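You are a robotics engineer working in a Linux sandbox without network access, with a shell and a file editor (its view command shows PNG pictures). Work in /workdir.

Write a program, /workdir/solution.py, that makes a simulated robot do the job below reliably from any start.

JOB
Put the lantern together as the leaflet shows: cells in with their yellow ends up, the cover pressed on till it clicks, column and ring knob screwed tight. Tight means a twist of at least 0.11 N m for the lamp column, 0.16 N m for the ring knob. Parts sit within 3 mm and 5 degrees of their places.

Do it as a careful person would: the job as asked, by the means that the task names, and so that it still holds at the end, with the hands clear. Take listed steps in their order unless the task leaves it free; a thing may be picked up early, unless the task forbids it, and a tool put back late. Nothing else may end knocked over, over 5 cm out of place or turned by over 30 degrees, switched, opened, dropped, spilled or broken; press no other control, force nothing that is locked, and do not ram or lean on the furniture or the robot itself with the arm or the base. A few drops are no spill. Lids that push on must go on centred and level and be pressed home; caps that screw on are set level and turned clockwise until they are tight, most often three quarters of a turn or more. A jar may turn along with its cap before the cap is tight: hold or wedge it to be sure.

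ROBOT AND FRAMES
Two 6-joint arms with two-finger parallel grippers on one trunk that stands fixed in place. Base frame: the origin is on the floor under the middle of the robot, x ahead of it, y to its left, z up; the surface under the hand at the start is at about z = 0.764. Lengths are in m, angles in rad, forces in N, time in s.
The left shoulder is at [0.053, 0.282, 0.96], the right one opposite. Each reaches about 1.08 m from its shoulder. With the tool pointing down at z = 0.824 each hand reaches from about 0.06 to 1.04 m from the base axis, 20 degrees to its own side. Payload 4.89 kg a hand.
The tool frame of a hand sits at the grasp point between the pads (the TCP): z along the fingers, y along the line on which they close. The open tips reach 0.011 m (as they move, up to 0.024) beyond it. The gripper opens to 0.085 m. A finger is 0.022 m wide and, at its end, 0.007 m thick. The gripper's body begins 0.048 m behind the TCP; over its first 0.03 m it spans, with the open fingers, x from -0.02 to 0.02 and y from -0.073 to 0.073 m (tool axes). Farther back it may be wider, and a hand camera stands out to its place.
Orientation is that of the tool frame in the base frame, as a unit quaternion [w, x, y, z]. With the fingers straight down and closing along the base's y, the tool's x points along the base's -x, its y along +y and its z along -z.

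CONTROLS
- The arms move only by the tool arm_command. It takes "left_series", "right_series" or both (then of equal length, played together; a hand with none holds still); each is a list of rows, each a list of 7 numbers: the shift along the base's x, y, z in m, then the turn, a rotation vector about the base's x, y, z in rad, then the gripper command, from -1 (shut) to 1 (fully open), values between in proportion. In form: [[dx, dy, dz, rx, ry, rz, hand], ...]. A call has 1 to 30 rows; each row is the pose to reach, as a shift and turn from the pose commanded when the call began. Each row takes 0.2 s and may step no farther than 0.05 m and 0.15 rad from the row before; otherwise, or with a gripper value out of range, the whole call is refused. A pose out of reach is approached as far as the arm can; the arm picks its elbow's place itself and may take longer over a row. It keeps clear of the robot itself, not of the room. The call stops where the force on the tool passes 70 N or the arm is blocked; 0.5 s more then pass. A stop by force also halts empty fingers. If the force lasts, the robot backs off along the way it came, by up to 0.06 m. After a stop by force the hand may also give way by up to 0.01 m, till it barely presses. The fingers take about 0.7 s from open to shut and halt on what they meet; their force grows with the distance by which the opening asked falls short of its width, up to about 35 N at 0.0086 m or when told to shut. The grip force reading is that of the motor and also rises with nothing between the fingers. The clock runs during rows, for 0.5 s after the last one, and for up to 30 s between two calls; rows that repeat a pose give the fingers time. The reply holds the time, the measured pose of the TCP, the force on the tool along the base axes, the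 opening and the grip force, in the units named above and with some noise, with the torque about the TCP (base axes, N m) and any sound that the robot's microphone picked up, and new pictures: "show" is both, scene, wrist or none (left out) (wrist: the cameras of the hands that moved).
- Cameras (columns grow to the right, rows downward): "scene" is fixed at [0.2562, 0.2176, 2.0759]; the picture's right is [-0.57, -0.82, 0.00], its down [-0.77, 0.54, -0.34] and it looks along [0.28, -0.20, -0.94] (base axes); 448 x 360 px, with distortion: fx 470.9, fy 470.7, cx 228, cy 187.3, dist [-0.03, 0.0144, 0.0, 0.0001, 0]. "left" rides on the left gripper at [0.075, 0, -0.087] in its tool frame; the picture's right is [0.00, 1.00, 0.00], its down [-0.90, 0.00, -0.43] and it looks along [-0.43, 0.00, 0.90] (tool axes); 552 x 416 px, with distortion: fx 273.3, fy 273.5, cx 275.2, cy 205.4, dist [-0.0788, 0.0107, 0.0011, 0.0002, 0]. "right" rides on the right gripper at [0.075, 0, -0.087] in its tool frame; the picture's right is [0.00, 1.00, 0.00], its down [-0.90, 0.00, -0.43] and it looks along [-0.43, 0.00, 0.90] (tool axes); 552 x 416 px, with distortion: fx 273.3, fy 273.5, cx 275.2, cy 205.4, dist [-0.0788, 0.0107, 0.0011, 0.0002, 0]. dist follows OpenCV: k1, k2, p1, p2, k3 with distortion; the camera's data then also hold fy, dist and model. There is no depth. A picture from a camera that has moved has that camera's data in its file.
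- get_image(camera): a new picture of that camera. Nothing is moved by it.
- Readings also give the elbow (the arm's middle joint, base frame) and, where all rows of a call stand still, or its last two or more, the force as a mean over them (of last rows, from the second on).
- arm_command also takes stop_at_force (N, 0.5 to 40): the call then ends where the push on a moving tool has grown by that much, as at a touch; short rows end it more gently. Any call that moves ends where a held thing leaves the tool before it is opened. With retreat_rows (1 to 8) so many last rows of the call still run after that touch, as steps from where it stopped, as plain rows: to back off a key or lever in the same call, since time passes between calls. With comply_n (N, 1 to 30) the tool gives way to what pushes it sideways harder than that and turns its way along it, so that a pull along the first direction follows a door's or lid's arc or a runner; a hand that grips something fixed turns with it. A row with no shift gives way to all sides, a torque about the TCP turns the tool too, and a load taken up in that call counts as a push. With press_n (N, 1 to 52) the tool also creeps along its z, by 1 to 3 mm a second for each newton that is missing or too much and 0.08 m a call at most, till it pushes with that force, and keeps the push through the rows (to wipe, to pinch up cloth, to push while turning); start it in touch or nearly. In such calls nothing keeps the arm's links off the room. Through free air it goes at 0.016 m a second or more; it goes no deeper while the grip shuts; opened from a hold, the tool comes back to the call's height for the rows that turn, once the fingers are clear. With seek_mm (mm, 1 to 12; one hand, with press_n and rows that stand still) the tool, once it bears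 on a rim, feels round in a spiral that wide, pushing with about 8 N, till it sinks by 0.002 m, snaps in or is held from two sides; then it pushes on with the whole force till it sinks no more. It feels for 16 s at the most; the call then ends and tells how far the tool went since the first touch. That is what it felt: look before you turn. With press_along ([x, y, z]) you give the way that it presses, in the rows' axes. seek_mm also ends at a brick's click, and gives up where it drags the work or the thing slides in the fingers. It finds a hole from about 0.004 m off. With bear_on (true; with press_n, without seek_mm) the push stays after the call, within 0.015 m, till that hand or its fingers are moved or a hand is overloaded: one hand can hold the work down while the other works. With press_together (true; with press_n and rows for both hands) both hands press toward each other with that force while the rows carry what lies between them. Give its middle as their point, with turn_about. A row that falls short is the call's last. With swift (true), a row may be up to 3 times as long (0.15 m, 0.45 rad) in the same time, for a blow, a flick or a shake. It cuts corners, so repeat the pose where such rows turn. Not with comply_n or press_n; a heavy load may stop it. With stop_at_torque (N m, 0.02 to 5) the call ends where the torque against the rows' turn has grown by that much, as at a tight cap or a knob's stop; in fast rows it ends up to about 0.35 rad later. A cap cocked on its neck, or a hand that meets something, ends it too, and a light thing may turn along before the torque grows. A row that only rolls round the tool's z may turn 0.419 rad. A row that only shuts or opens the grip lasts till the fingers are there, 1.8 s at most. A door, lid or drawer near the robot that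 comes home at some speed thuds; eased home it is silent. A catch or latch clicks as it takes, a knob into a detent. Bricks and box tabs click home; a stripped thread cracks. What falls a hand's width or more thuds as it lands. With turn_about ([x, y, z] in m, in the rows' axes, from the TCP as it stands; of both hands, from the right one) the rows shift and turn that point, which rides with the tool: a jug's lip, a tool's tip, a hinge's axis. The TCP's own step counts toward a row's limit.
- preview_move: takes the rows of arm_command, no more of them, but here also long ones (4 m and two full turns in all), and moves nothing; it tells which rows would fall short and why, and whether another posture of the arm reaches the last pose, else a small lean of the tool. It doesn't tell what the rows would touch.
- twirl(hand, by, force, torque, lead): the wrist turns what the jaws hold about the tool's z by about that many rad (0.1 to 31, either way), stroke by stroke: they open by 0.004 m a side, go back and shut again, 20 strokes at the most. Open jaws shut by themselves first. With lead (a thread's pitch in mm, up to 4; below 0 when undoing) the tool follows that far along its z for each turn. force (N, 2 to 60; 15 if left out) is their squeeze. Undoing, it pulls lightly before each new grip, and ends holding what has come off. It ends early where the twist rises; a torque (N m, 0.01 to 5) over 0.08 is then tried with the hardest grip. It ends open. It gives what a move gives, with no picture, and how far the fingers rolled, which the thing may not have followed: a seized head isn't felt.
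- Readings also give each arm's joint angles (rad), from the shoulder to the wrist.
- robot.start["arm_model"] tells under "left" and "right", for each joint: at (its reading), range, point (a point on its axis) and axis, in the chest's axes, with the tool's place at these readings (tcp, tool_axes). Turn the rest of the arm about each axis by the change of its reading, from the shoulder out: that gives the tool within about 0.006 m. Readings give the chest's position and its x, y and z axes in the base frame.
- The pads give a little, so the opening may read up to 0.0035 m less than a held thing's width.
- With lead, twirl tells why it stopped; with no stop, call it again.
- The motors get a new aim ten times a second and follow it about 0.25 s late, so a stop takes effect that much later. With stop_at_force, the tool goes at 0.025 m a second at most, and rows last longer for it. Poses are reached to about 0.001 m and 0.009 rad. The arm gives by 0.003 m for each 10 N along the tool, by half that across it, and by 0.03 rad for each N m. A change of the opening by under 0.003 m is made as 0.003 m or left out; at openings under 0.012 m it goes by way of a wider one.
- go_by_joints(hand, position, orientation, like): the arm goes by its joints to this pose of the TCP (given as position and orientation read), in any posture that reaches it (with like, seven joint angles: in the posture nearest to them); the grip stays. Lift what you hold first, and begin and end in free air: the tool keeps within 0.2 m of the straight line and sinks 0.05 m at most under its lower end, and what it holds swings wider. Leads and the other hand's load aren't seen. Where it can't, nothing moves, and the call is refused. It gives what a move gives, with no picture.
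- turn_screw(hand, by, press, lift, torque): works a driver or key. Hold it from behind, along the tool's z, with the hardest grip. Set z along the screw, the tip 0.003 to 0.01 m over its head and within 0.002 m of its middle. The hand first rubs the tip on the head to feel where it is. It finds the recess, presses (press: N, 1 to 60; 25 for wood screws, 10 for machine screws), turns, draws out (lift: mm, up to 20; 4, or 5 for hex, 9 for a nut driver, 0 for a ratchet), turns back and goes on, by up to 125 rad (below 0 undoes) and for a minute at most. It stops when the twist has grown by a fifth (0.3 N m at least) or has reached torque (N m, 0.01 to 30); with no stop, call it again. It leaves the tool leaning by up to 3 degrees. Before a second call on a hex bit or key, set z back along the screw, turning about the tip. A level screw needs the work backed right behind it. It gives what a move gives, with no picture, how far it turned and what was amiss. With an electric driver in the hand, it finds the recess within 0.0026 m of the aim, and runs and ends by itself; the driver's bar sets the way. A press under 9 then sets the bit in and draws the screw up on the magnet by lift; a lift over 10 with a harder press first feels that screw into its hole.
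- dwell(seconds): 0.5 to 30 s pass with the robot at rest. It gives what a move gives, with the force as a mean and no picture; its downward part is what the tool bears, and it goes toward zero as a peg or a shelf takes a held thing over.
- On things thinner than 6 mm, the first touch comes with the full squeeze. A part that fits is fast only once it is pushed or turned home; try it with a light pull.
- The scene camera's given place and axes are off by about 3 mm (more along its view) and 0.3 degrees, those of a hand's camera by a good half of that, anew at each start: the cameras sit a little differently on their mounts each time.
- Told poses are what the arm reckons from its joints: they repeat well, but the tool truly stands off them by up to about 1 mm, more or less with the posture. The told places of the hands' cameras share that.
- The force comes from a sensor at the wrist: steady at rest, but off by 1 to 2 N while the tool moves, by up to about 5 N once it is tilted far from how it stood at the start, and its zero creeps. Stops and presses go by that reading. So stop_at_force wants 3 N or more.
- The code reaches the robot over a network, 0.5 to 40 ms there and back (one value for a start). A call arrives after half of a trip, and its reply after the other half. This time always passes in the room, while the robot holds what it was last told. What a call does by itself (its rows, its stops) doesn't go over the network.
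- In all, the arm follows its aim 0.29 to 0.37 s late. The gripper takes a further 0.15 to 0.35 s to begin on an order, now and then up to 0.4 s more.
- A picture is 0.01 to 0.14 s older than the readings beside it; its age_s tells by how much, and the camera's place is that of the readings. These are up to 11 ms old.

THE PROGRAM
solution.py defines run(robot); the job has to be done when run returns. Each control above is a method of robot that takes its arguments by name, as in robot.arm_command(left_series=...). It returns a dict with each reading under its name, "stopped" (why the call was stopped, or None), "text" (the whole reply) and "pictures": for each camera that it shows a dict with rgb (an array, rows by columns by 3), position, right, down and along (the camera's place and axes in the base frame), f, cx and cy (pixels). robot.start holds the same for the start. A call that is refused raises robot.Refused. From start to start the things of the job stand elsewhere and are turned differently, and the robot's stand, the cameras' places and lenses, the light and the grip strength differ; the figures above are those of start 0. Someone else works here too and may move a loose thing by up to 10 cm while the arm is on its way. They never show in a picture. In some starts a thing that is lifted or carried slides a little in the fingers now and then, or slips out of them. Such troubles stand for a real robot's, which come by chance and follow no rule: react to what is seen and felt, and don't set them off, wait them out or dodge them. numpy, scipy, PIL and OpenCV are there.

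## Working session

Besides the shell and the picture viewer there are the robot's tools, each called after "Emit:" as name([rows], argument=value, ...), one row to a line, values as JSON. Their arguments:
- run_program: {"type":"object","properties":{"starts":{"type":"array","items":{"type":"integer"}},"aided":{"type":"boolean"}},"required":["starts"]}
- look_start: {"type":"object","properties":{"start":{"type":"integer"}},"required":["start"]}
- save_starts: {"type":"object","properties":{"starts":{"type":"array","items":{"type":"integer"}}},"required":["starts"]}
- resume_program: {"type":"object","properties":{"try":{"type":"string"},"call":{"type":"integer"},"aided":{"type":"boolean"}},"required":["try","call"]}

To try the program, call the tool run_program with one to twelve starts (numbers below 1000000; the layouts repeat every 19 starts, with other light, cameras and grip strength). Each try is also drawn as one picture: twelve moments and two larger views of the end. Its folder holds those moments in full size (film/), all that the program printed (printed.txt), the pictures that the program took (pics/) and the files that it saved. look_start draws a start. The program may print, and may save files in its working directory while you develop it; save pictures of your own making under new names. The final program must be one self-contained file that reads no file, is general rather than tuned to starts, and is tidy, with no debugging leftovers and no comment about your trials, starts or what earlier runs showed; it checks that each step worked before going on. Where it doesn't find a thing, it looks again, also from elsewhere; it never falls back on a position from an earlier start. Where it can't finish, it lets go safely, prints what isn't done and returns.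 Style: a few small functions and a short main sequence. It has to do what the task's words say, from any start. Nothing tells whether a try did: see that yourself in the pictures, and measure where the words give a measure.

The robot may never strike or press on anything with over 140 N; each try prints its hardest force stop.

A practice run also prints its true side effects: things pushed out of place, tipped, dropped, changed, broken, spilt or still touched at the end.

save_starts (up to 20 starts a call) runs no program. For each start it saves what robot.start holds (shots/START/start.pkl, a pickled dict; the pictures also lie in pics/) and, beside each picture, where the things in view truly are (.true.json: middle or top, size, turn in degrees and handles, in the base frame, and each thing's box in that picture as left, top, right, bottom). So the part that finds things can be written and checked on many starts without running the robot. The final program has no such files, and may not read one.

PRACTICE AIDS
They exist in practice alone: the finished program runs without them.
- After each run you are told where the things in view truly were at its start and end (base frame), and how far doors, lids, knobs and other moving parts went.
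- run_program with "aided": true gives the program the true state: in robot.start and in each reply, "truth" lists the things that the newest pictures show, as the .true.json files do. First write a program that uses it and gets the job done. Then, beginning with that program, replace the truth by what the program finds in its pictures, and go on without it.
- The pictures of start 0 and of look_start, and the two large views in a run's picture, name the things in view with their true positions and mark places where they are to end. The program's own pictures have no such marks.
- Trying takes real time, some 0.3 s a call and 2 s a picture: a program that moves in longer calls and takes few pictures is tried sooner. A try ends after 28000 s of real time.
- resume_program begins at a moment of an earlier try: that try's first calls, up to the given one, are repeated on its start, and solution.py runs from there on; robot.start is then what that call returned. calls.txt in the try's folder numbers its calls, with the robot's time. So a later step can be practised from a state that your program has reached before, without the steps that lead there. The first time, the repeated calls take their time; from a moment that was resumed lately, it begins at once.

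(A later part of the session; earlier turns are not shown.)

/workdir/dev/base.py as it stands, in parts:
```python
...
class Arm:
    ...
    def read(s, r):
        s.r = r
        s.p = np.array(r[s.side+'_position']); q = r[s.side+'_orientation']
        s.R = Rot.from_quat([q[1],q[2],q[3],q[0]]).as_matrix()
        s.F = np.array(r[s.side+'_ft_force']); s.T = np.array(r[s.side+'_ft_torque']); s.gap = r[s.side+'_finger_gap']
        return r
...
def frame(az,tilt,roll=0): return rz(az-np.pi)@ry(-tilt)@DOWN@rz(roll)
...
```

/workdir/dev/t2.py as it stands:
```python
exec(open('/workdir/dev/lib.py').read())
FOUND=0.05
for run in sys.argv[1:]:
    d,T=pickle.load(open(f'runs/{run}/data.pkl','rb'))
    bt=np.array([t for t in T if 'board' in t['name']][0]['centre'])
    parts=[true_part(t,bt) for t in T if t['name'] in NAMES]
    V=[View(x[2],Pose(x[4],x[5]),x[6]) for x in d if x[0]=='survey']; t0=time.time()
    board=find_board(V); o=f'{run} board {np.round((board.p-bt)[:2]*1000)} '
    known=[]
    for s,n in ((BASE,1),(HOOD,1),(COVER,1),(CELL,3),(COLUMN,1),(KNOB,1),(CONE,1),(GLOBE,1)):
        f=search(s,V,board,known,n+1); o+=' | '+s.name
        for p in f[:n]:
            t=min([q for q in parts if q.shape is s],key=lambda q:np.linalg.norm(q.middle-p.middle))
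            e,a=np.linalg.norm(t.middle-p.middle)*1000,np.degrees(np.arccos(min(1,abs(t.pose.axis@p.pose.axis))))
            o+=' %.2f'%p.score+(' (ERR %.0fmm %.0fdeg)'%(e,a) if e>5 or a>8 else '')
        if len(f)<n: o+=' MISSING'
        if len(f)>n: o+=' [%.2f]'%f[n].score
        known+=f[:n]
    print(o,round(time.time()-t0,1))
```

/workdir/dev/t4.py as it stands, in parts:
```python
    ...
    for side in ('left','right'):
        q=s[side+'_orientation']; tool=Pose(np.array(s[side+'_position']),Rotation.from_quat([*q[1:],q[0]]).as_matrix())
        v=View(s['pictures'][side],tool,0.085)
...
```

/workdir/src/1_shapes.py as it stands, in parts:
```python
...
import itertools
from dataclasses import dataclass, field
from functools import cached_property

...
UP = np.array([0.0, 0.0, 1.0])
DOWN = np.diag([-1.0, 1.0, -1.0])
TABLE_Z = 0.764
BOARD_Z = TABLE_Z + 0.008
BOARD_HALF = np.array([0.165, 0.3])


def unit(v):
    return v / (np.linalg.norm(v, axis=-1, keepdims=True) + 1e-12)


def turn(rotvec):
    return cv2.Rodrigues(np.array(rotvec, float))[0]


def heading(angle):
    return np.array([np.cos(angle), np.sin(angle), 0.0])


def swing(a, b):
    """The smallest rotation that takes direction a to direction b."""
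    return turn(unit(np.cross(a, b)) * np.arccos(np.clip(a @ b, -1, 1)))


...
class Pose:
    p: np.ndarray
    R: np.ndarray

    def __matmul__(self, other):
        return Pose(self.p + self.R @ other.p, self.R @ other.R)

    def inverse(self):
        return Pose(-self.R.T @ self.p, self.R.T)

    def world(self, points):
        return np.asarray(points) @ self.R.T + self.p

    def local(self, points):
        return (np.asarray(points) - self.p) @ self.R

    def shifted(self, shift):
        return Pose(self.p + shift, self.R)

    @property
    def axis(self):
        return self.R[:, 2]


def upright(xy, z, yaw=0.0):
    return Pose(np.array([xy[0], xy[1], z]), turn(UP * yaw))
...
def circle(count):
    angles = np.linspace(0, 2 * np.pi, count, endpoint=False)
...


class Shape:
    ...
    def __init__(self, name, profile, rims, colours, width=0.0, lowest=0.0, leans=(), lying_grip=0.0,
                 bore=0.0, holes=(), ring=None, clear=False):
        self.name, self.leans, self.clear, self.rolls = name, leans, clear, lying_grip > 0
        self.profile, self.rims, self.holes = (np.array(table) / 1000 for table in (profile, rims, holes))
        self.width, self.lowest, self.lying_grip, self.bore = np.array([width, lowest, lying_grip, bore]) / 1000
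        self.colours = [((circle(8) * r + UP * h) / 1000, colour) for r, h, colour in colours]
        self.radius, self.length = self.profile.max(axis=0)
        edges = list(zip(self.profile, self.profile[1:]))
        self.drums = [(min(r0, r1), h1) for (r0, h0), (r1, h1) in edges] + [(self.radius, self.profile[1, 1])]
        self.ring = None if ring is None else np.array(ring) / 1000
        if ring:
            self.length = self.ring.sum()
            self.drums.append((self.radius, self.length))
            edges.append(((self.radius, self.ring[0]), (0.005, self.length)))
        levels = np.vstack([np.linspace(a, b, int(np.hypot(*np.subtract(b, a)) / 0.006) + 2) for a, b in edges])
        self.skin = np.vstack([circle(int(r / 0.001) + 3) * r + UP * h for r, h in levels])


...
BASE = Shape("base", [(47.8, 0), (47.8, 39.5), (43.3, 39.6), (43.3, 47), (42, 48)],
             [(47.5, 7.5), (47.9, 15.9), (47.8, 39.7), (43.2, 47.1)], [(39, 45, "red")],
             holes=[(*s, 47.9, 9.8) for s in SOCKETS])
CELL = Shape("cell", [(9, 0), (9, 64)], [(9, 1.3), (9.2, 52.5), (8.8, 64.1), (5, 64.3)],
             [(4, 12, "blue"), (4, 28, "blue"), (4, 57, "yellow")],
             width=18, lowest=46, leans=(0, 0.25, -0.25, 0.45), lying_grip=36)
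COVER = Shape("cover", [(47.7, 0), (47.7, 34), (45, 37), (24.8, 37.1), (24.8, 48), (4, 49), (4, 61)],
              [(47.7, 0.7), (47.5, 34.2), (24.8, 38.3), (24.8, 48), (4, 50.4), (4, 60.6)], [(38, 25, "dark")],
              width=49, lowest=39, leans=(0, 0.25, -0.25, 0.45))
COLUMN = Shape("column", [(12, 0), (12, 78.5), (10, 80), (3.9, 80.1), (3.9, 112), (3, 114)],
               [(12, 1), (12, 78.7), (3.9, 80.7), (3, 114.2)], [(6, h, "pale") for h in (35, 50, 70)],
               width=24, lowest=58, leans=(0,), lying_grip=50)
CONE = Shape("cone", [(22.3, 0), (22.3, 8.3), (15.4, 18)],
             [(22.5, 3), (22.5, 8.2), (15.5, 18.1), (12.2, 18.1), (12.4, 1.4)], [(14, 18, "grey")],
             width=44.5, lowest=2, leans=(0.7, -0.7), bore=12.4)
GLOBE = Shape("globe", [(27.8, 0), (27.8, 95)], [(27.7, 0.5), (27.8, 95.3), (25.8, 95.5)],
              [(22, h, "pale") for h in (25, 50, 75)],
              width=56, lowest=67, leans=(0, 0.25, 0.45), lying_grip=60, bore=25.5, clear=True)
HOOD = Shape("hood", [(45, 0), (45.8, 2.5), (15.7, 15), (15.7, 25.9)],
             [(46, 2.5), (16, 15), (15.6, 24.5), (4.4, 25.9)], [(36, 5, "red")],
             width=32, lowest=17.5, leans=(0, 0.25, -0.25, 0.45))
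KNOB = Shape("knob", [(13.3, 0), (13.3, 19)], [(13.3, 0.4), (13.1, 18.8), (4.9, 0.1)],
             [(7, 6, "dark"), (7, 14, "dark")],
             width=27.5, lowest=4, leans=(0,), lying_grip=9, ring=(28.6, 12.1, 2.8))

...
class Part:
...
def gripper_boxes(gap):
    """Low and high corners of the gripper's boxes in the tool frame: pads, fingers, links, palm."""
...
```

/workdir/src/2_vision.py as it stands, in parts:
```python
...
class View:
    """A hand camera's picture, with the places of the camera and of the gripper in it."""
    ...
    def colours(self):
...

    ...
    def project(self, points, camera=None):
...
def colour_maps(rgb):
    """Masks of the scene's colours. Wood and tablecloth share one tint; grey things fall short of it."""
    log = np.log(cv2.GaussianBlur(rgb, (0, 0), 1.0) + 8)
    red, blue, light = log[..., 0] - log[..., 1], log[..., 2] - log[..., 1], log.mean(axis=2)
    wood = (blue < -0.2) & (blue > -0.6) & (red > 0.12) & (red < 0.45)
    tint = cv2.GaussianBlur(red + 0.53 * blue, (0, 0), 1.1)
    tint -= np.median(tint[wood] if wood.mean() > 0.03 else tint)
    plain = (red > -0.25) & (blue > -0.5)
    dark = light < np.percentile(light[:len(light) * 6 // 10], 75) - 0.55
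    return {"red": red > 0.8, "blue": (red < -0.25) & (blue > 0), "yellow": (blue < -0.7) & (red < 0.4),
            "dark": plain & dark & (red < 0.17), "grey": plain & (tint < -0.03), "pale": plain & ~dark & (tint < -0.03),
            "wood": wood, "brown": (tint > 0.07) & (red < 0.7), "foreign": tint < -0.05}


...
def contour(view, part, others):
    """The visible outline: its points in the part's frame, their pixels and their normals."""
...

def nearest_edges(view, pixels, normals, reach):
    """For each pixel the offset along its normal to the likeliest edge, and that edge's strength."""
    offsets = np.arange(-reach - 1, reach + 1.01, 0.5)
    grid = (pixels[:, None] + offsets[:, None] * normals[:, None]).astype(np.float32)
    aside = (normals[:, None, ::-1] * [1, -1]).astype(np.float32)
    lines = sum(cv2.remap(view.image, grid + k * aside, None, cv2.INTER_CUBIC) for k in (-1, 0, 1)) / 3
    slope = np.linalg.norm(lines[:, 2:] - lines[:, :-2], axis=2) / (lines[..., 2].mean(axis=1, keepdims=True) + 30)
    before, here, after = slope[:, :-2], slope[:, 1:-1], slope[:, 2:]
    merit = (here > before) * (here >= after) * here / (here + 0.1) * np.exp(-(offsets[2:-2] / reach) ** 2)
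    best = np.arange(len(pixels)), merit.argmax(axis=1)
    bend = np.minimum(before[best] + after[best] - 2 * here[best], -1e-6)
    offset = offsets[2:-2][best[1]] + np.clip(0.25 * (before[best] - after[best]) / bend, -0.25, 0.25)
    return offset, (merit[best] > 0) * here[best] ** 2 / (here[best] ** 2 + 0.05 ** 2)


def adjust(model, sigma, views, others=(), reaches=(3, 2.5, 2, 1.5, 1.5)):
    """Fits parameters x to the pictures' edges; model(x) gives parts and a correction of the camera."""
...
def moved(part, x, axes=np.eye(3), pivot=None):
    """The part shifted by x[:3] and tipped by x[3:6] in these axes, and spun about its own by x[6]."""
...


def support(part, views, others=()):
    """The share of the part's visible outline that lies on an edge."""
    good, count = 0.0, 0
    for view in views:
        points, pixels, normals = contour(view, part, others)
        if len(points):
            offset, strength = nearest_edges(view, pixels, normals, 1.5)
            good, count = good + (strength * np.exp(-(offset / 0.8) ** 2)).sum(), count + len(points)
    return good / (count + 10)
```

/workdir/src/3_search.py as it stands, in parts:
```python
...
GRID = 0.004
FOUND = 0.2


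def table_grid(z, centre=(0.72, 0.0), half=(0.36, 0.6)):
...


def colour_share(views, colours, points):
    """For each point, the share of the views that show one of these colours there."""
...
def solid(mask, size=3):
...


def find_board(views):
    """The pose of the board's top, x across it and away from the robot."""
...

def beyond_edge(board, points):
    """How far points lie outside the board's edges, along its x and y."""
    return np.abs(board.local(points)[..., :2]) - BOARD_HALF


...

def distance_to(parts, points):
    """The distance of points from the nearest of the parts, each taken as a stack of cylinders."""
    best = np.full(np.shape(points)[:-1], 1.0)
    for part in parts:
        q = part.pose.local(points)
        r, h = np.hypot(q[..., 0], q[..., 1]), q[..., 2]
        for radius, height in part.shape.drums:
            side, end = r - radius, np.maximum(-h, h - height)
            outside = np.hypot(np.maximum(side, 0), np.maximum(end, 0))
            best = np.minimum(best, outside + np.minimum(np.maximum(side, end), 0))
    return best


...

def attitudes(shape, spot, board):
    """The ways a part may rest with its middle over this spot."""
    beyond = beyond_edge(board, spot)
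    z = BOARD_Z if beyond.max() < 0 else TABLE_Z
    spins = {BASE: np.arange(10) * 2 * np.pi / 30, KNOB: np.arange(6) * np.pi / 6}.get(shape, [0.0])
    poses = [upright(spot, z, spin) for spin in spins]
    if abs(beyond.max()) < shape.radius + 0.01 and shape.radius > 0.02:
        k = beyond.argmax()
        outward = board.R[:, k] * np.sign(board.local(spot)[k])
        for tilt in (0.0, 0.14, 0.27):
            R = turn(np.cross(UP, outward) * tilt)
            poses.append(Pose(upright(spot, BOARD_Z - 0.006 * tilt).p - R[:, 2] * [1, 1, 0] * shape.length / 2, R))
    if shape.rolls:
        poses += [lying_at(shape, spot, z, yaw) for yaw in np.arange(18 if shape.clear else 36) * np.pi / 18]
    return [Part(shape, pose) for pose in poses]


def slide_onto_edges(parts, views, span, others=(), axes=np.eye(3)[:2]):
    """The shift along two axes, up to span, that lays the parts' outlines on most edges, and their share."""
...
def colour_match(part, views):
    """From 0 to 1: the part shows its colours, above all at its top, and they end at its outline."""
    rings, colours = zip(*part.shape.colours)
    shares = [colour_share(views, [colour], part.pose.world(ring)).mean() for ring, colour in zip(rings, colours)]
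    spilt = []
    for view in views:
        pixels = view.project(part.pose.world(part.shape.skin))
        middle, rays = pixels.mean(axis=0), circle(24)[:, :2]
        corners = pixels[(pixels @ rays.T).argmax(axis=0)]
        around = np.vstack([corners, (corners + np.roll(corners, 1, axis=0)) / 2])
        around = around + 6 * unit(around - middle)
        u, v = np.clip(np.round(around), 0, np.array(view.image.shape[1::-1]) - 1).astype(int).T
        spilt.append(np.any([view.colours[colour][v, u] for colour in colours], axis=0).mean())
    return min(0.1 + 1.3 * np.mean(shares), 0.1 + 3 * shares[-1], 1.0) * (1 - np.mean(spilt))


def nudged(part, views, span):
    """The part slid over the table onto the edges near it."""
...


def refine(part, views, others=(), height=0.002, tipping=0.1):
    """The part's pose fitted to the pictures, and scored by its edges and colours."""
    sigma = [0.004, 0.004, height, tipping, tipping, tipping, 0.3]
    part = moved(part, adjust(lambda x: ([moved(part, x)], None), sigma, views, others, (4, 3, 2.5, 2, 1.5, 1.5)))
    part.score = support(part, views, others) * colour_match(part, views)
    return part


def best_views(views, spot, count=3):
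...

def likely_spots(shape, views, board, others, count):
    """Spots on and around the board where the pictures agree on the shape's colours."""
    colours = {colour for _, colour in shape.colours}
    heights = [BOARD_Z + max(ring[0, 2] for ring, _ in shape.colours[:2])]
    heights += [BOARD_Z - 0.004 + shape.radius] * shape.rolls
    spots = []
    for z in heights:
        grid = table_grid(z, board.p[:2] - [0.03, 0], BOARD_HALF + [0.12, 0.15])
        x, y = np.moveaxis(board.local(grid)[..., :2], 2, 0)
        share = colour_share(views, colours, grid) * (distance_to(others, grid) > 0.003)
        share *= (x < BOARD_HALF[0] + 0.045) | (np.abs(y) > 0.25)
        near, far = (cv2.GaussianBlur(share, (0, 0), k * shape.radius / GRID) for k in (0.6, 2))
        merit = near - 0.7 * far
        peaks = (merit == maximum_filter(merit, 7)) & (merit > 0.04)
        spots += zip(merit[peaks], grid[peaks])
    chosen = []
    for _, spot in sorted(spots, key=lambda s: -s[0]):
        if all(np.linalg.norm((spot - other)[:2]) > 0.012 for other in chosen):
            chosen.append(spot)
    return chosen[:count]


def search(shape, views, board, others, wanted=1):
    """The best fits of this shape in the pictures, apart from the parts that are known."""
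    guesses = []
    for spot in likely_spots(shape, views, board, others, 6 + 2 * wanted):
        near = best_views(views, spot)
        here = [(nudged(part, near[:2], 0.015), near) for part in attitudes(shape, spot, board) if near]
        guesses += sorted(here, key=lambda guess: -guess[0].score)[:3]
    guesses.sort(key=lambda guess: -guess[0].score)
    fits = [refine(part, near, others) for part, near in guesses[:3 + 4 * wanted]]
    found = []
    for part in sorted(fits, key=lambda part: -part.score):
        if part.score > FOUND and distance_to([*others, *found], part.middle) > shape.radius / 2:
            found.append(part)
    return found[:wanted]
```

View /workdir/tmp/a.png

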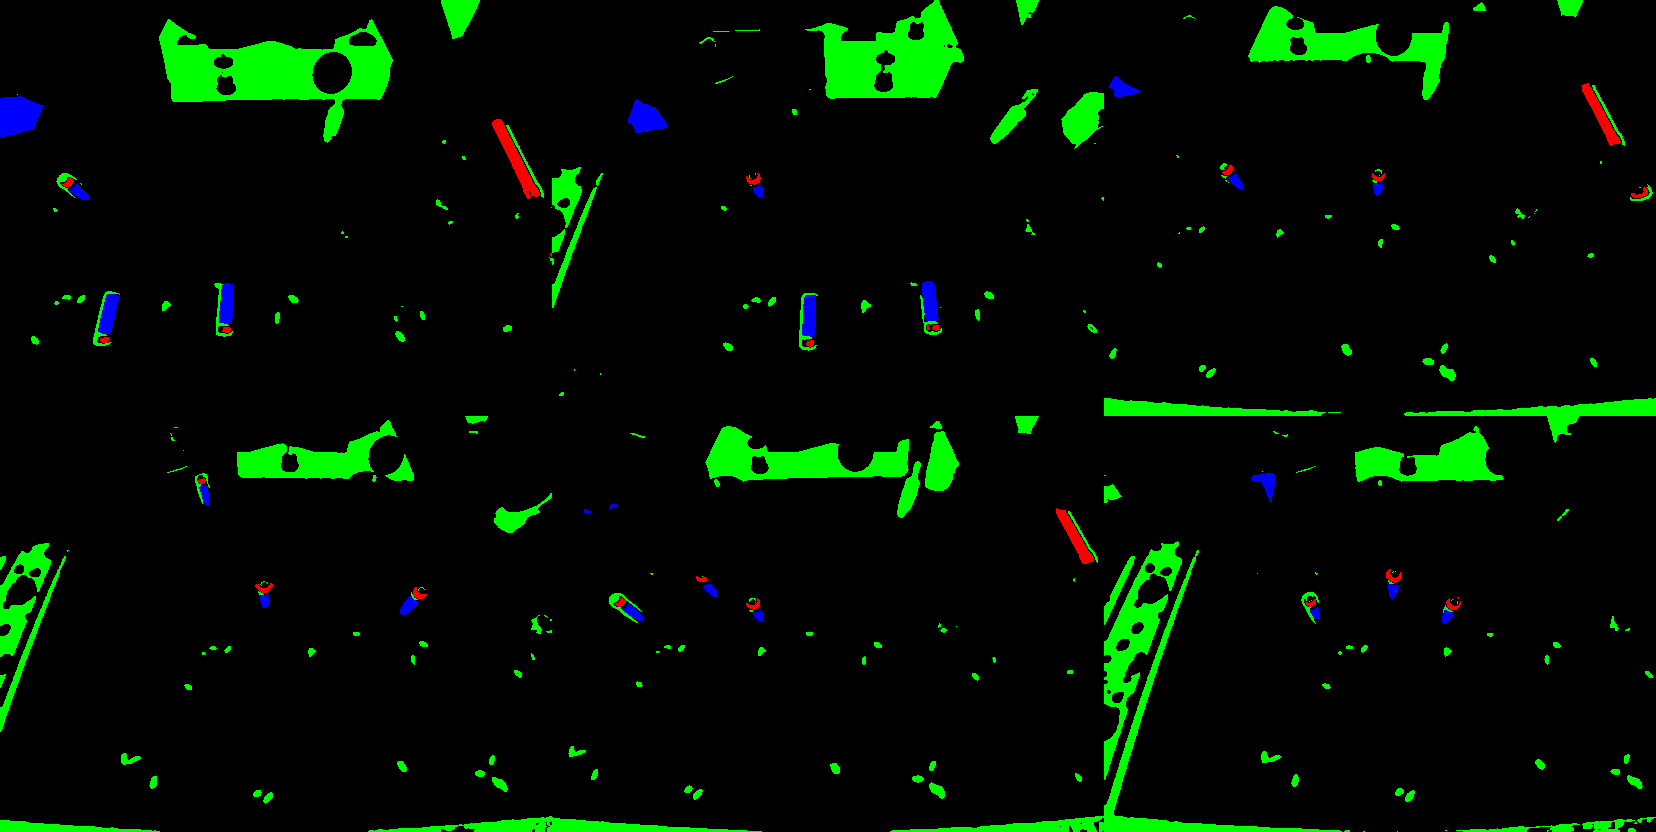

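```bash
cd /workdir && python - <<'E'
p='src/2_vision.py'; s=open(p).read()
s=s.replace('''"yellow": (blue < -0.7) & (red < 0.4),''','''"yellow": (blue < -0.42) & (tint < -0.07),''')
open(p,'w').write(s)
p='src/3_search.py'; s=open(p).read()
a=s.index("def beyond_edge"); b=s.index("def distance_to")
s=s[:a]+'''def find_leaflet(views, board):
    """The pose of the leaflet that leans behind the board: at the middle of its foot, z up the sheet."""
    sheet = board @ Pose(np.array([BOARD_HALF[0] + 0.02, 0, TABLE_Z - BOARD_Z]), turn([0, 0.5, 0]))
    across = np.arange(-0.4, 0.4, GRID)
    paper = colour_share(views, ["grey"], sheet.world([[(0, y, z) for y in across] for z in (0.008, 0.02, 0.035)]))
    fit = np.convolve(paper.mean(axis=0) - 0.4, np.ones(int(2 * LEAFLET_HALF / GRID)), "same")
    return sheet.shifted(sheet.R[:, 1] * across[fit.argmax()])


class Table:
    """What stays where it is: the board with its holders, the leaflet, the things beside the board."""

    def __init__(self, views, board):
        self.board, self.leaflet = board, find_leaflet(views, board)
        self.clutter = self.leaflet.world([(0, y, z) for y in np.linspace(-1, 1, 38) * (LEAFLET_HALF + 0.01)
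                                           for z in np.arange(0, 0.31, 0.012)])

    def note_clutter(self, views, parts):
        grid = table_grid(BOARD_Z + 0.016, self.board.p[:2], BOARD_HALF + [0.1, 0.28])
        outside, free = self.beyond_edge(grid), distance_to(parts, grid)
        holders = solid(colour_share(views, ["brown"], grid) > 0.5) * (outside.max(axis=2) < 0) * (free > 0.005)
        beside = solid(colour_share(views, ["foreign"], grid) > 0.5) * (outside[..., 1] > 0.06) * (free > 0.05)
        beside = grid[::2, ::2][beside[::2, ::2] > 0]
        self.clutter = np.vstack([self.clutter, grid[holders > 0], beside, beside + UP * 0.035])

    def beyond_edge(self, points):
        """How far points lie outside the board's edges, along its x and y."""
        return np.abs(self.board.local(points)[..., :2]) - BOARD_HALF

    def floor(self, points, margin=0.0):
        return np.where(self.beyond_edge(points).max(axis=-1) < margin, BOARD_Z, TABLE_Z)

    def behind_leaflet(self, points):
        q = self.leaflet.local(points)
        return (q[..., 0] > 0.005) & (np.abs(q[..., 1]) < LEAFLET_HALF - 0.005)


'''+s[b:]
s=s.replace("FOUND = 0.2\n","FOUND = 0.2\nLEAFLET_HALF = 0.21\n")
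s=s.replace('''def attitudes(shape, spot, board):
    """The ways a part may rest with its middle over this spot."""
    beyond = beyond_edge(board, spot)
    z = BOARD_Z if beyond.max() < 0 else TABLE_Z
''','''def attitudes(shape, spot, table):
    """The ways a part may rest with its middle over this spot."""
    board, beyond, z = table.board, table.beyond_edge(spot), table.floor(spot)
''')
a=s.index("def likely_spots"); b=s.index("    chosen = []")
s=s[:a]+'''def likely_spots(shape, views, table, others, count):
    """Spots on and around the board where the pictures agree on the shape's colours."""
    levels = [(BOARD_Z + max(ring[0, 2] for ring, _ in shape.colours[:2]), 0.6 * shape.radius)]
    levels += [(BOARD_Z - 0.004 + shape.radius, shape.length / 4)] * shape.rolls
    spots = []
    for z, blur in levels:
        grid = table_grid(z, table.board.p[:2] - [0.02, 0], BOARD_HALF + [0.13, 0.16])
        shares = [colour_share(views, [colour], grid) for colour in {colour for _, colour in shape.colours}]
        share = sum(shares) * (distance_to(others, grid) > 0.003) * ~table.behind_leaflet(grid + [0.02, 0, 0])
        near, far = (cv2.GaussianBlur(share, (0, 0), k * blur / GRID) for k in (1, 3))
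        merit = (near - 0.7 * far) * np.all([maximum_filter(share, 21) > 0 for share in shares], axis=0)
        peaks = (merit == maximum_filter(merit, 7)) & (merit > 0.04)
        spots += zip(merit[peaks], grid[peaks])
'''+s[b:]
s=s.replace("def search(shape, views, board, others","def search(shape, views, table, others").replace("likely_spots(shape, views, board, others, 6 + 2 * wanted)","likely_spots(shape, views, table, others, 4 + 2 * wanted)")
s=s.replace('''        here = [(nudged(part, near[:2], 0.015), near) for part in attitudes(shape, spot, board) if near]
''','''        here = [nudged(part, near[:2], 0.015) for part in attitudes(shape, spot, table) if near]
        here = [(part, near) for part in here if not table.behind_leaflet(part.skin).any()]
''').replace("view.project(part.pose.world(part.shape.skin))","view.project(part.skin)")
open(p,'w').write(s)
p='src/1_shapes.py'; s=open(p).read()
s=s.replace('''    @property
    def lying(self):''','''    @property
    def skin(self):
        return self.pose.world(self.shape.skin)

    @property
    def lying(self):''')
open(p,'w').write(s)
p='dev/t2.py'; s=open(p).read()
s=s.replace("    known=[]\n","    known=[]; table=Table(V,board); o+=' leaf %.3f'%(table.leaflet.p-board.p)[1]\n").replace("search(s,V,board,","search(s,V,table,")
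s+='''    table.note_clutter(V,known)
    im=np.full((400,700,3),255,np.uint8)
    for P,c in ((table.clutter,(0,0,255)),*[(p.skin,(200,0,0)) for p in known]):
        for q in P: cv2.circle(im,(int(350-(q[1]-board.p[1])*550),int(220-(q[0]-board.p[0])*550)),1,c,-1)
    ims.append(im)
sheet(ims,3)
'''
s=s.replace("FOUND=0.05\n","FOUND=0.05; ims=[]\n")
open(p,'w').write(s)
E
python dev/t2.py 013_start0 013_start2 013_start13
```

```text
013_start0 board [-1. -0.]  leaf -0.056 | base 0.52 [0.16] | hood 0.61 | cover 0.48 [0.14] | cell 0.71 0.70 0.42 | column 0.57 [0.20] | knob 0.52 [0.30] | cone 0.41 [0.14] | globe 0.28 [0.05] 25.1
013_start2 board [ 1. -2.]  leaf 0.020 | base 0.52 [0.11] | hood 0.74 | cover 0.40 [0.13] | cell 0.69 0.54 0.43 [0.22] | column 0.52 [0.14] | knob 0.63 [0.30] | cone 0.43 [0.17] | globe 0.28 [0.09] 22.9
013_start13 board [-3. -2.]  leaf 0.044 | base 0.51 [0.10] | hood 0.76 | cover 0.42 [0.08] | cell 0.56 0.49 (ERR 5mm 1deg) 0.27 | column 0.39 [0.16] | knob 0.68 [0.22] | cone 0.37 [0.17] | globe 0.25 [0.07] 19.9
```

View /workdir/tmp/a.png

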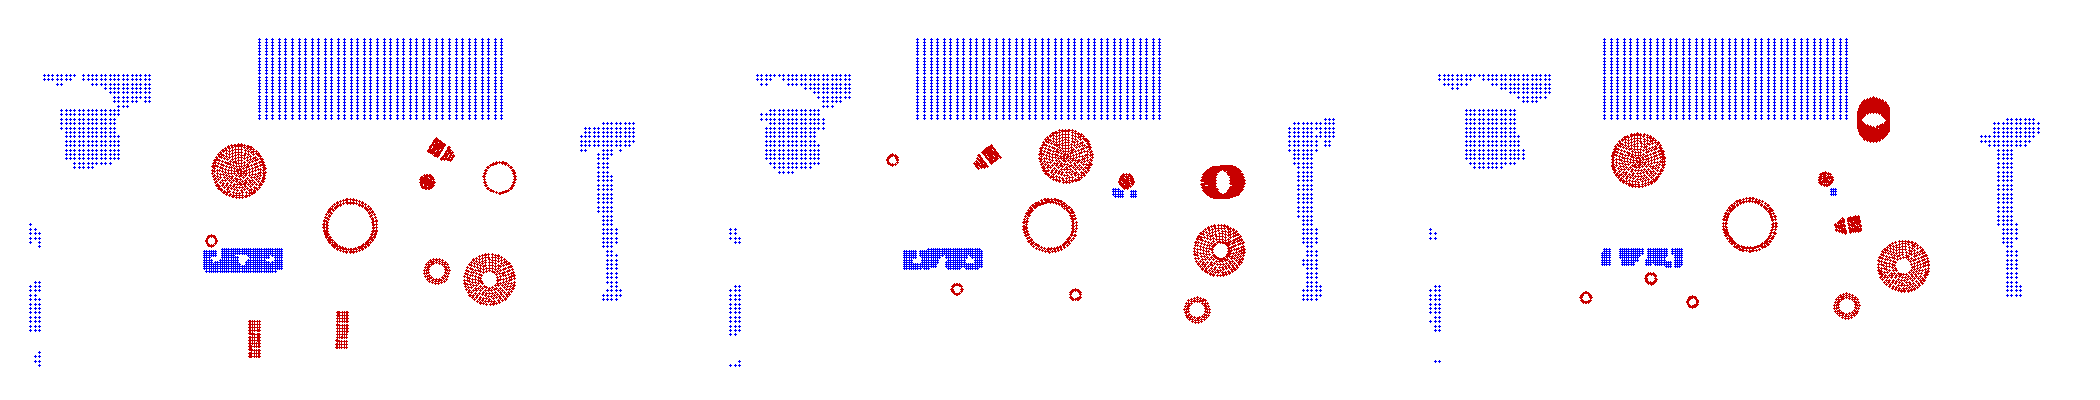

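```bash
cd /workdir && python - <<'E'
p='src/1_shapes.py'; s=open(p).read()
s=s.replace("from dataclasses import dataclass, field\n","from dataclasses import dataclass\n")
s=s.replace("BOARD_HALF = np.array([0.165, 0.3])\n","BOARD_HALF = np.array([0.165, 0.3])\nHOLDERS = [((-0.083, 0.196), (0.021, 0.072)), ((0.07, -0.14), (0.025, 0.025))]  # on the board: middle, half size\n")
s=s.replace('''        edges = list(zip(self.profile, self.profile[1:]))
        self.drums = [(min(r0, r1), h1) for (r0, h0), (r1, h1) in edges] + [(self.radius, self.profile[1, 1])]
''','''        self.drums = [tuple(corner) for corner in self.profile[1:]]
        edges = [*zip(self.profile, self.profile[1:]), (self.profile[-1], (self.bore, self.length))]
''')
s=s.replace("lying_grip=9,","lying_grip=7.7,")
open(p,'w').write(s)

p='src/2_vision.py'; s=open(p).read()
s=s.replace("def nearest_edges(view, pixels, normals, reach):","def nearest_edges(view, shape, pixels, normals, reach):")
s=s.replace("return offset, (merit[best] > 0) * here[best] ** 2 / (here[best] ** 2 + 0.05 ** 2)","return offset, (merit[best] > 0) * here[best] ** 2 / (here[best] ** 2 + (0.025 if shape.clear else 0.05) ** 2)")
s=s.replace("nearest_edges(view, pixels,","nearest_edges(view, part.shape, pixels,")
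a=s.index("def support")
s=s[:a]+'''def support(parts, views, others=()):
    """The share of the parts' visible outlines that lies on an edge."""
    good, count = 0.0, 0
    for view, part in itertools.product(views, parts):
        points, pixels, normals = contour(view, part, [other for other in (*parts, *others) if other is not part])
        if len(points):
            offset, strength = nearest_edges(view, part.shape, pixels, normals, 1.5)
            good, count = good + (strength * np.exp(-(offset / 0.8) ** 2)).sum(), count + len(points)
    return good / (count + 10)


'''
open(p,'w').write(s)

p='src/3_search.py'; s=open(p).read()
s=s.replace("support(part, views, others)","support([part], views, others)")
s=s.replace("sigma = [0.004, 0.004, height, tipping, tipping, tipping, 0.3]","sigma = [0.004, 0.004, height, tipping, tipping, 0.1, 0.3]")
a=s.index("    def __init__(self, views, board):"); b=s.index("    def beyond_edge")
s=s[:a]+'''    def __init__(self, views, board):
        self.board, self.leaflet = board, find_leaflet(views, board)
        sheet = [(0, y, z) for y in np.linspace(-1, 1, 38) * (LEAFLET_HALF + 0.01) for z in np.arange(0, 0.31, 0.012)]
        holders = [table_grid(0.016, middle, half).reshape(-1, 3) for middle, half in HOLDERS]
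        grid = table_grid(BOARD_Z + 0.016, board.p[:2], BOARD_HALF + [0.1, 0.28])
        beside = solid(colour_share(views, ["foreign"], grid) > 0.6) * (self.beyond_edge(grid)[..., 1] > 0.09)
        beside = grid[::2, ::2][beside[::2, ::2] > 0]
        self.clutter = np.vstack([self.leaflet.world(sheet), *map(board.world, holders), beside, beside + UP * 0.035])

'''+s[b:]
s=s.replace('''    def behind_leaflet(self, points):''','''    def settled(self, part):
        """The part laid exactly on the floor, or None if it doesn't rest flat."""
        axis, z = part.pose.axis, self.floor(part.middle)
        level = unit(axis * [1, 1, 0]) if part.lying else UP
        R = swing(axis, level) @ part.pose.R
        middle = np.r_[part.middle[:2], z + (part.shape.radius if part.lying else part.shape.length / 2)]
        if axis @ level < np.cos(0.07) or abs(middle[2] - part.middle[2]) > 0.0045:
            return None
        return Part(part.shape, Pose(middle - level * part.shape.length / 2, R), part.score)

    def behind_leaflet(self, points):''')
open(p,'w').write(s)
p='src/2_vision.py'; s=open(p).read()
s=s.replace('''"wood": wood, "brown": (tint > 0.07) & (red < 0.7), "foreign"''','''"wood": wood, "foreign"''')
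open(p,'w').write(s)
E
cat > src/4_arms.py <<'E'
# ---------------------------------------------------------------- the arms

OPEN = 0.085
MAX_ROLL = 2.95
HOUSING = np.array([((-0.034, -0.034, -0.17), (0.034, 0.034, -0.092)),
                    ((-0.052, -0.03, -0.12), (-0.03, 0.03, -0.082)),
                    ((0.03, -0.03, -0.115), (0.1, 0.03, -0.082))])
LINK_RADIUS = 0.045
# The room that is needed and the room that is liked: fingers, rest of the hand, wrist and forearm, held part.
NEEDED_ROOM = np.repeat([0.0005, 0.004, 0.005, 0.003], [4, 6, 4, 1])
LIKED_ROOM = np.repeat([0.008, 0.02, 0.03, 0.025], [4, 6, 4, 1])


class Trouble(Exception):
    """A step did not go as planned."""


def tool_frame(bearing, lean=0.0):
    """Fingers down with the camera toward the bearing; a positive lean lowers the camera."""
    return turn(UP * bearing) @ turn([0, lean, 0]) @ np.diag([1.0, -1.0, -1.0])


def hand_points(gap, count):
    """A lattice of points in each box of the hand, in the tool frame."""
    boxes = np.vstack([gripper_boxes(gap), HOUSING])
    shares = np.array(list(itertools.product(np.linspace(0, 1, count), repeat=3)))
    return boxes[:, :1] + shares * (boxes[:, 1:] - boxes[:, :1])


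def between(a, b, step=0.04):
    """Poses on the straight way from a to b, a left out."""
    spin = Rotation.from_matrix(b.R @ a.R.T).as_rotvec()
    count = int(max(np.linalg.norm(b.p - a.p) / step, np.linalg.norm(spin) / 0.12)) + 1
    return [Pose(a.p + (b.p - a.p) * t, turn(spin * t) @ a.R) for t in np.arange(1, count + 1) / count]


class Arm:
    """One arm: its readings, its geometry and its plain moves."""

    def __init__(self, robot, side):
        self.robot, self.side, self.sign = robot, side, {"left": 1, "right": -1}[side]
        self.shoulder = np.array(robot.start["chest position"]) + robot.start["arm_model"][side]["point"][0]
        self.rest = Pose(np.array([0.4, 0.46 * self.sign, 1.08]), DOWN)
        self.grip, self.held, self.camera_fix, self.heard = OPEN, None, Pose(np.zeros(3), np.eye(3)), ""
        self.read(robot.start)

    def read(self, reply):
        w, *xyz = reply[self.side + "_orientation"]
        self.tool = Pose(np.array(reply[self.side + "_position"]), Rotation.from_quat([*xyz, w]).as_matrix())
        self.gap, self.twist = reply[self.side + "_finger_gap"], reply[self.side + "_ft_torque"][2]
        self.stopped, self.text = reply["stopped"], reply["text"]
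        self.heard += "".join(line for line in self.text.splitlines() if line.startswith("heard"))

    def look(self):
        view = View(self.robot.get_image(camera=self.side)["pictures"][self.side], self.tool, self.gap)
        view.arm, view.camera = self, view.told @ self.camera_fix
        return view

    def wrist(self, position, axis):
        """The wrist's centre, the bearing of the arm's plane and the axis on which the hand swivels."""
        centre = position - 0.242 * axis
        x, y, _ = centre - self.shoulder
        bearing = np.arctan2(y, x) + self.sign * np.arcsin(0.1333 / max(np.hypot(x, y), 0.14))
        return centre, bearing, unit(np.cross(axis, heading(bearing + np.pi / 2)))

    def roll(self, tool):
        """The angle of the last joint, about the tool's z."""
        swivel = self.wrist(tool.p, tool.axis)[2]
        return np.arctan2(swivel @ tool.R[:, 1], -swivel @ tool.R[:, 0])

    def links(self, tool):
        """The line through hand, wrist and forearm, and how much farther the arm could stretch."""
        centre, bearing, swivel = self.wrist(tool.p, tool.axis)
        knuckle, out = centre - 0.0997 * swivel, heading(bearing)
        r, h = (knuckle - self.shoulder) @ out, knuckle[2] - self.shoulder[2]
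        span = np.hypot(r, h)
        rise = np.arctan2(h, r) + np.arccos(min((0.425 ** 2 + span ** 2 - 0.392 ** 2) / (0.85 * span), 1))
        elbow = self.shoulder + 0.425 * (out * np.cos(rise) + UP * np.sin(rise))
        line = [tool.p - 0.16 * tool.axis, centre, knuckle, self.shoulder + out * r + UP * h, elbow]
        return np.array(line), min(0.812 - span, r - 0.14)

    def skin(self, tool):
        """Points on the arm, for the other one to keep clear of."""
        line = self.links(tool)[0]
        core = np.vstack([np.linspace(a, b, 6) for a, b in zip(line, line[1:])])
        ball = unit(np.array(list(itertools.product((-1.0, 0.0, 1.0), repeat=3)))) * (LINK_RADIUS + 0.01)
        return np.vstack([(core[:, None] + ball).reshape(-1, 3), tool.world(hand_points(self.gap, 3).reshape(-1, 3))])

    def risk(self, tool, gap, cloud, table, held=None):
        """How tight a pose is among these points: 0 with room all round, infinite if it can't be taken."""
        line, slack = self.links(tool)
        if slack < 0 or abs(self.roll(tool)) > MAX_ROLL:
            return np.inf
        corners, near = hand_points(gap, 2), tool.local(cloud)
        near = near[(np.abs(near + UP * 0.07) < 0.135).all(axis=1)]
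        apart = np.maximum(np.maximum(corners[:, :1] - near, near - corners[:, -1:]), 0)
        room = np.sqrt((apart ** 2).sum(axis=2).min(axis=1, initial=1.0))
        corners = tool.world(corners)
        room = list(np.minimum(room, (corners[..., 2] - table.floor(corners, 0.003)).min(axis=1)))
        for a, b in zip(line, line[1:]):
            near = cloud[cloud[:, 2] > min(a[2], b[2]) - 0.08] - a
            near -= np.clip(near @ (b - a) / ((b - a) @ (b - a)), 0, 1)[:, None] * (b - a)
            room.append(min(np.sqrt((near ** 2).sum(axis=1).min(initial=1.0)), b[2] - BOARD_Z) - LINK_RADIUS)
        room.append(1.0)
        if held:
            part = Part(held.shape, tool @ held.pose)
            near = cloud[(np.abs(cloud - part.middle) < 0.1).all(axis=1)]
            room[-1] = min(distance_to([part], near).min(initial=1.0), part.skin[:, 2].min() - BOARD_Z)
        if (room < NEEDED_ROOM).any():
            return np.inf
        return (np.maximum(1 - room / LIKED_ROOM, 0) ** 2).sum() + max(1 - slack / 0.03, 0) ** 2

    def sweep(self, a, b):
        """Poses from a to b that roll the hand the way its last joint allows."""
        rolls, bearings = zip(*[(self.roll(end), self.wrist(end.p, end.axis)[1]) for end in (a, b)])
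        tip = Rotation.from_matrix(swing(a.axis, b.axis)).as_rotvec()
        count = int(max(np.linalg.norm(b.p - a.p) / 0.04,
                        (np.linalg.norm(tip) + np.ptp(rolls) + np.ptp(bearings)) / 0.12)) + 1
        poses = []
        for t in np.arange(1, count + 1) / count:
            position, z = a.p + (b.p - a.p) * t, turn(tip * t) @ a.axis
            x = turn(z * np.interp(t, (0, 1), rolls)) @ -self.wrist(position, z)[2]
            poses.append(Pose(position, np.c_[x, np.cross(z, x), z]))
        return poses

    def raised(self, tool, z):
        """The pose lifted to this height at least, and drawn in if the arm is too short for it."""
        if z < tool.p[2] + 0.005:
            return tool
        tool = tool.shifted(UP * (z - tool.p[2]))
        short = np.clip(0.005 - self.links(tool)[1], 0, 0.1)
        return tool.shifted(unit((self.shoulder - tool.p) * [1, 1, 0]) * 1.2 * short)

    def command(self, rows, **options):
        rows = [[*map(float, row), 2 * self.grip / OPEN - 1] for row in rows]
        try:
            self.read(self.robot.arm_command(**{self.side + "_series": rows}, **options))
        except self.robot.Refused as refusal:
            raise Trouble(f"a move was refused: {refusal}") from refusal
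        if self.held and abs(self.gap - self.held.shape.width) > 0.005:
            raise Trouble(f"the {self.held.shape.name} is not held as it should be")

    def play(self, poses, **options):
        """Runs through the poses; False if the arm was stopped on the way."""
        while poses:
            rows = [np.r_[pose.p - self.tool.p, Rotation.from_matrix(pose.R @ self.tool.R.T).as_rotvec()]
                    for pose in poses[:30]]
            rows = list(itertools.takewhile(lambda row: np.linalg.norm(row[3:]) < 1.9, rows))
            self.command(rows, **options)
            if self.stopped:
                return False
            poses = poses[len(rows):]
        return True

    def follow(self, poses):
        if not self.play(poses) or np.linalg.norm(self.tool.p - poses[-1].p) > 0.008:
            raise Trouble(f"the {self.side} hand fell short of its aim: {self.stopped}")

    def slide(self, goal):
        self.follow(between(self.tool, goal))

    def touch(self, goal, force=5):
        """Goes slowly toward the goal; True if it met something."""
        return not self.play(between(self.tool, goal, 0.01), stop_at_force=force)

    def press(self, force, rows, **options):
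        self.command(np.zeros((rows, 6)), press_n=force, press_along=[0, 0, -1], **options)

    def set_grip(self, gap):
        self.grip = min(gap, OPEN)
        self.command(np.zeros((1, 6)))

    def let_go(self):
        width, self.held = self.held.shape.width, None
        self.set_grip(width + RELEASE)


E
cat > src/5_bench.py <<'E'
# ---------------------------------------------------------------- knowing the bench and moving over it

SURVEYS = [[(0.53, 0.33), (0.77, 0.33), (0.77, 0.1), (0.53, 0.1)],
           [(0.45, 0.2), (0.66, 0.42), (0.8, 0.2), (0.66, 0.0)]]


class Bench:
    """What is known: the table, the lantern as built so far (base first) and the loose parts."""

    def __init__(self, robot, wanted):
        self.arms = [Arm(robot, "left"), Arm(robot, "right")]
        self.table = Table()
        self.wanted, self.lantern, self.loose = list(wanted), [], []

    def other(self, arm):
        return self.arms[1 - self.arms.index(arm)]

    def cloud(self, arm, without=None, other_at=None):
        """Points on all that this arm has to keep clear of."""
        other = self.other(arm)
        skins = [part.skin for part in self.lantern + self.loose if part is not without]
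        return np.vstack([self.table.clutter, other.skin(other_at or other.tool), *skins])

    def travel(self, arm, goal):
        """Takes the hand to the goal: up, across and down, no higher than is needed."""
        cloud = self.cloud(arm)

        def risk(tool):
            return min(arm.risk(tool, max(arm.gap, arm.grip), cloud, self.table, arm.held), 100)

        floor = min(arm.tool.p[2], goal.p[2]) if arm.held else 0.93
        routes, unavoidable = [], max(risk(arm.tool), risk(goal))
        for z in floor + np.arange(12) * 0.025:
            stops = [arm.tool, arm.raised(arm.tool, z), arm.raised(goal, z), goal]
            legs = [arm.sweep(a, b) for a, b in zip(stops, stops[1:]) if a is not b]
            poses = [arm.tool, *itertools.chain(*legs)]
            risks = [risk(pose) for a, b in zip(poses, poses[1:]) for pose in between(a, b, 0.021)]
            routes.append((max(risks), sum(risks), legs))
            if max(risks) < min(unavoidable + 0.05, 100) and sum(risks) < 3 * unavoidable + 0.2:
                break
        worst, _, legs = min(routes, key=lambda route: route[1])
        if worst >= 100 > unavoidable:
            raise Trouble(f"there is no clear way for the {arm.side} hand")
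        for leg in legs:
            arm.follow(leg)

    def park(self, arm):
        if np.linalg.norm(arm.tool.p - arm.rest.p) > 0.01:
            self.travel(arm, arm.rest)

    def photograph(self, spots, bearing=0.0):
        """Pictures of the table from above, each hand taking its own side."""
        views = []
        for arm in self.arms:
            self.park(self.other(arm))
            arm.grip = OPEN
            for x, y in spots:
                tool = Pose(np.array([x, y * arm.sign, 1.06]), tool_frame(np.pi + bearing * arm.sign))
                self.travel(arm, tool)
                views.append(arm.look())
        return views

    def calibrate(self, arm):
        """Finds how the hand's camera sits on its mount, from views of the base from several sides."""
        self.park(self.other(arm))
        base, views = self.lantern[0], []
        for bearing, lean in ((1.3, 0), (0, 0.45), (0, 0), (-1.3, 0)):
            R = tool_frame(np.pi + bearing - 0.3 * arm.sign, lean)
            self.travel(arm, Pose(base.pose.p + UP * 0.04 - R @ [-0.027, 0, 0.135], R))
            views.append(arm.look())

        def model(x):
            return [moved(base, np.r_[x[:3], 0, 0, 0, x[3]])], Pose(x[4:7], turn(x[7:]))

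        sigma = [0.005, 0.005, 0.002, 0.1] + [0.002] * 3 + [0.005] * 3
        lantern, fix = model(adjust(model, sigma, views, reaches=(5, 4, 3, 2, 1.5, 1.5)))
        if min(support(lantern, [view]) for view in views) < 0.3:
            raise Trouble("the base is not where it was seen")
        self.lantern, arm.camera_fix, arm.calibrated = lantern, fix, True

    def survey(self):
        """Finds the lantern and the parts still wanted; looks from other places if one is missing."""
        views = []
        for spots, bearing in zip(SURVEYS, (0.0, -0.8)):
            views += self.photograph(spots, bearing)
            if not self.table.board and not self.table.find(views) or not self.find_lantern(views):
                continue
            for arm in reversed(self.arms):
                if not arm.calibrated:
                    self.calibrate(arm)
            for view in views:
                view.camera = view.told @ view.arm.camera_fix
            self.find_loose(views)
            if len(self.loose) == len(self.wanted):
                return
        if not self.lantern:
            raise Trouble("the board with the base is not to be seen")

    def find_lantern(self, views):
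        if self.lantern and self.follow_lantern(best_views(views, self.lantern[0].middle)):
            return True
        if len(self.lantern) <= 1:
            self.lantern = search(BASE, views, self.table, [])
        return bool(self.lantern)

    def find_loose(self, views):
        """Keeps the parts that are still in their places and searches for the others."""
        known, self.loose = self.loose, []
        for shape in sorted(set(self.wanted), key=[HOOD, COVER, CELL, COLUMN, KNOB, CONE, GLOBE].index):
            others = self.lantern + self.loose
            fits = [self.refit(part, best_views(views, part.middle), others) for part in known if part.shape is shape]
            fits = [fit for fit in fits if fit.score > 1.5 * FOUND][:self.wanted.count(shape)]
            if len(fits) < self.wanted.count(shape):
                fits += search(shape, views, self.table, others + fits, self.wanted.count(shape) - len(fits))
            self.loose += [self.table.settled(fit) or fit for fit in fits]

    def refit(self, part, views, others):
        """A loose part fitted to new pictures, near its old place."""
        if not views:
            return Part(part.shape, part.pose)
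        guess = nudged(part, views, 0.006)
        if self.table.settled(guess):
            return refine(self.table.settled(guess), views, others, height=0.0005, tipping=0.005)
        return refine(guess, views, others, height=0.001, tipping=0.04)

    def follow_part(self, part, views):
        """Updates a loose part from close pictures."""
        fit = self.refit(part, views, [other for other in self.lantern + self.loose if other is not part])
        if fit.score < FOUND:
            raise Trouble(f"the {part.shape.name} is no longer where it was")
        part.pose = fit.pose

    def follow_lantern(self, views, others=()):
        """Updates the lantern from pictures; False if it is not near its old place."""
        old, shift = self.lantern, slide_onto_edges(self.lantern, views, 0.008, others)[0]

        def model(x):
            move = Pose(old[0].pose.p + shift + x[:3], turn(UP * x[3]) @ old[0].pose.R) @ old[0].pose.inverse()
            return [Part(part.shape, move @ part.pose) for part in old], None

        fit = model(adjust(model, [0.003, 0.003, 0.0005, 0.1], views, others))[0]
        if support(fit, views[-1:], others) < 0.25:
            return False
        self.lantern = fit
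        return True

    @property
    def lantern_top(self):
        return max(part.pose.p[2] + part.shape.length for part in self.lantern)


E
python - <<'E'
p='/workdir/src/3_search.py'; s=open(p).read()
s=s.replace('''    def __init__(self, views, board):
        self.board, self.leaflet = board, find_leaflet(views, board)
''','''    def __init__(self):
        self.board, self.leaflet, self.clutter = None, None, np.zeros((0, 3))

    def find(self, views):
        board = self.board = find_board(views)
        if not board:
            return False
        self.leaflet = find_leaflet(views, board)
''').replace('''beside, beside + UP * 0.035])
''','''beside, beside + UP * 0.035])
        return True
''').replace('''        return np.abs(self.board.local(points)[..., :2]) - BOARD_HALF
''','''        return np.abs(self.board.local(points)[..., :2]) - BOARD_HALF if self.board else -BOARD_HALF
''')
open(p,'w').write(s)
p='/workdir/src/4_arms.py'; s=open(p).read()
s=s.replace('''        self.grip, self.held, self.camera_fix, self.heard = OPEN, None, Pose(np.zeros(3), np.eye(3)), ""
''','''        self.grip, self.held, self.heard = OPEN, None, ""
        self.camera_fix, self.calibrated = Pose(np.zeros(3), np.eye(3)), False
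''').replace("OPEN = 0.085\n","OPEN = 0.085\nAPPROACH, RELEASE = 0.02, 0.01  # how much wider than a part the fingers open\n")
open(p,'w').write(s)
E
```

```text
(no output)
```

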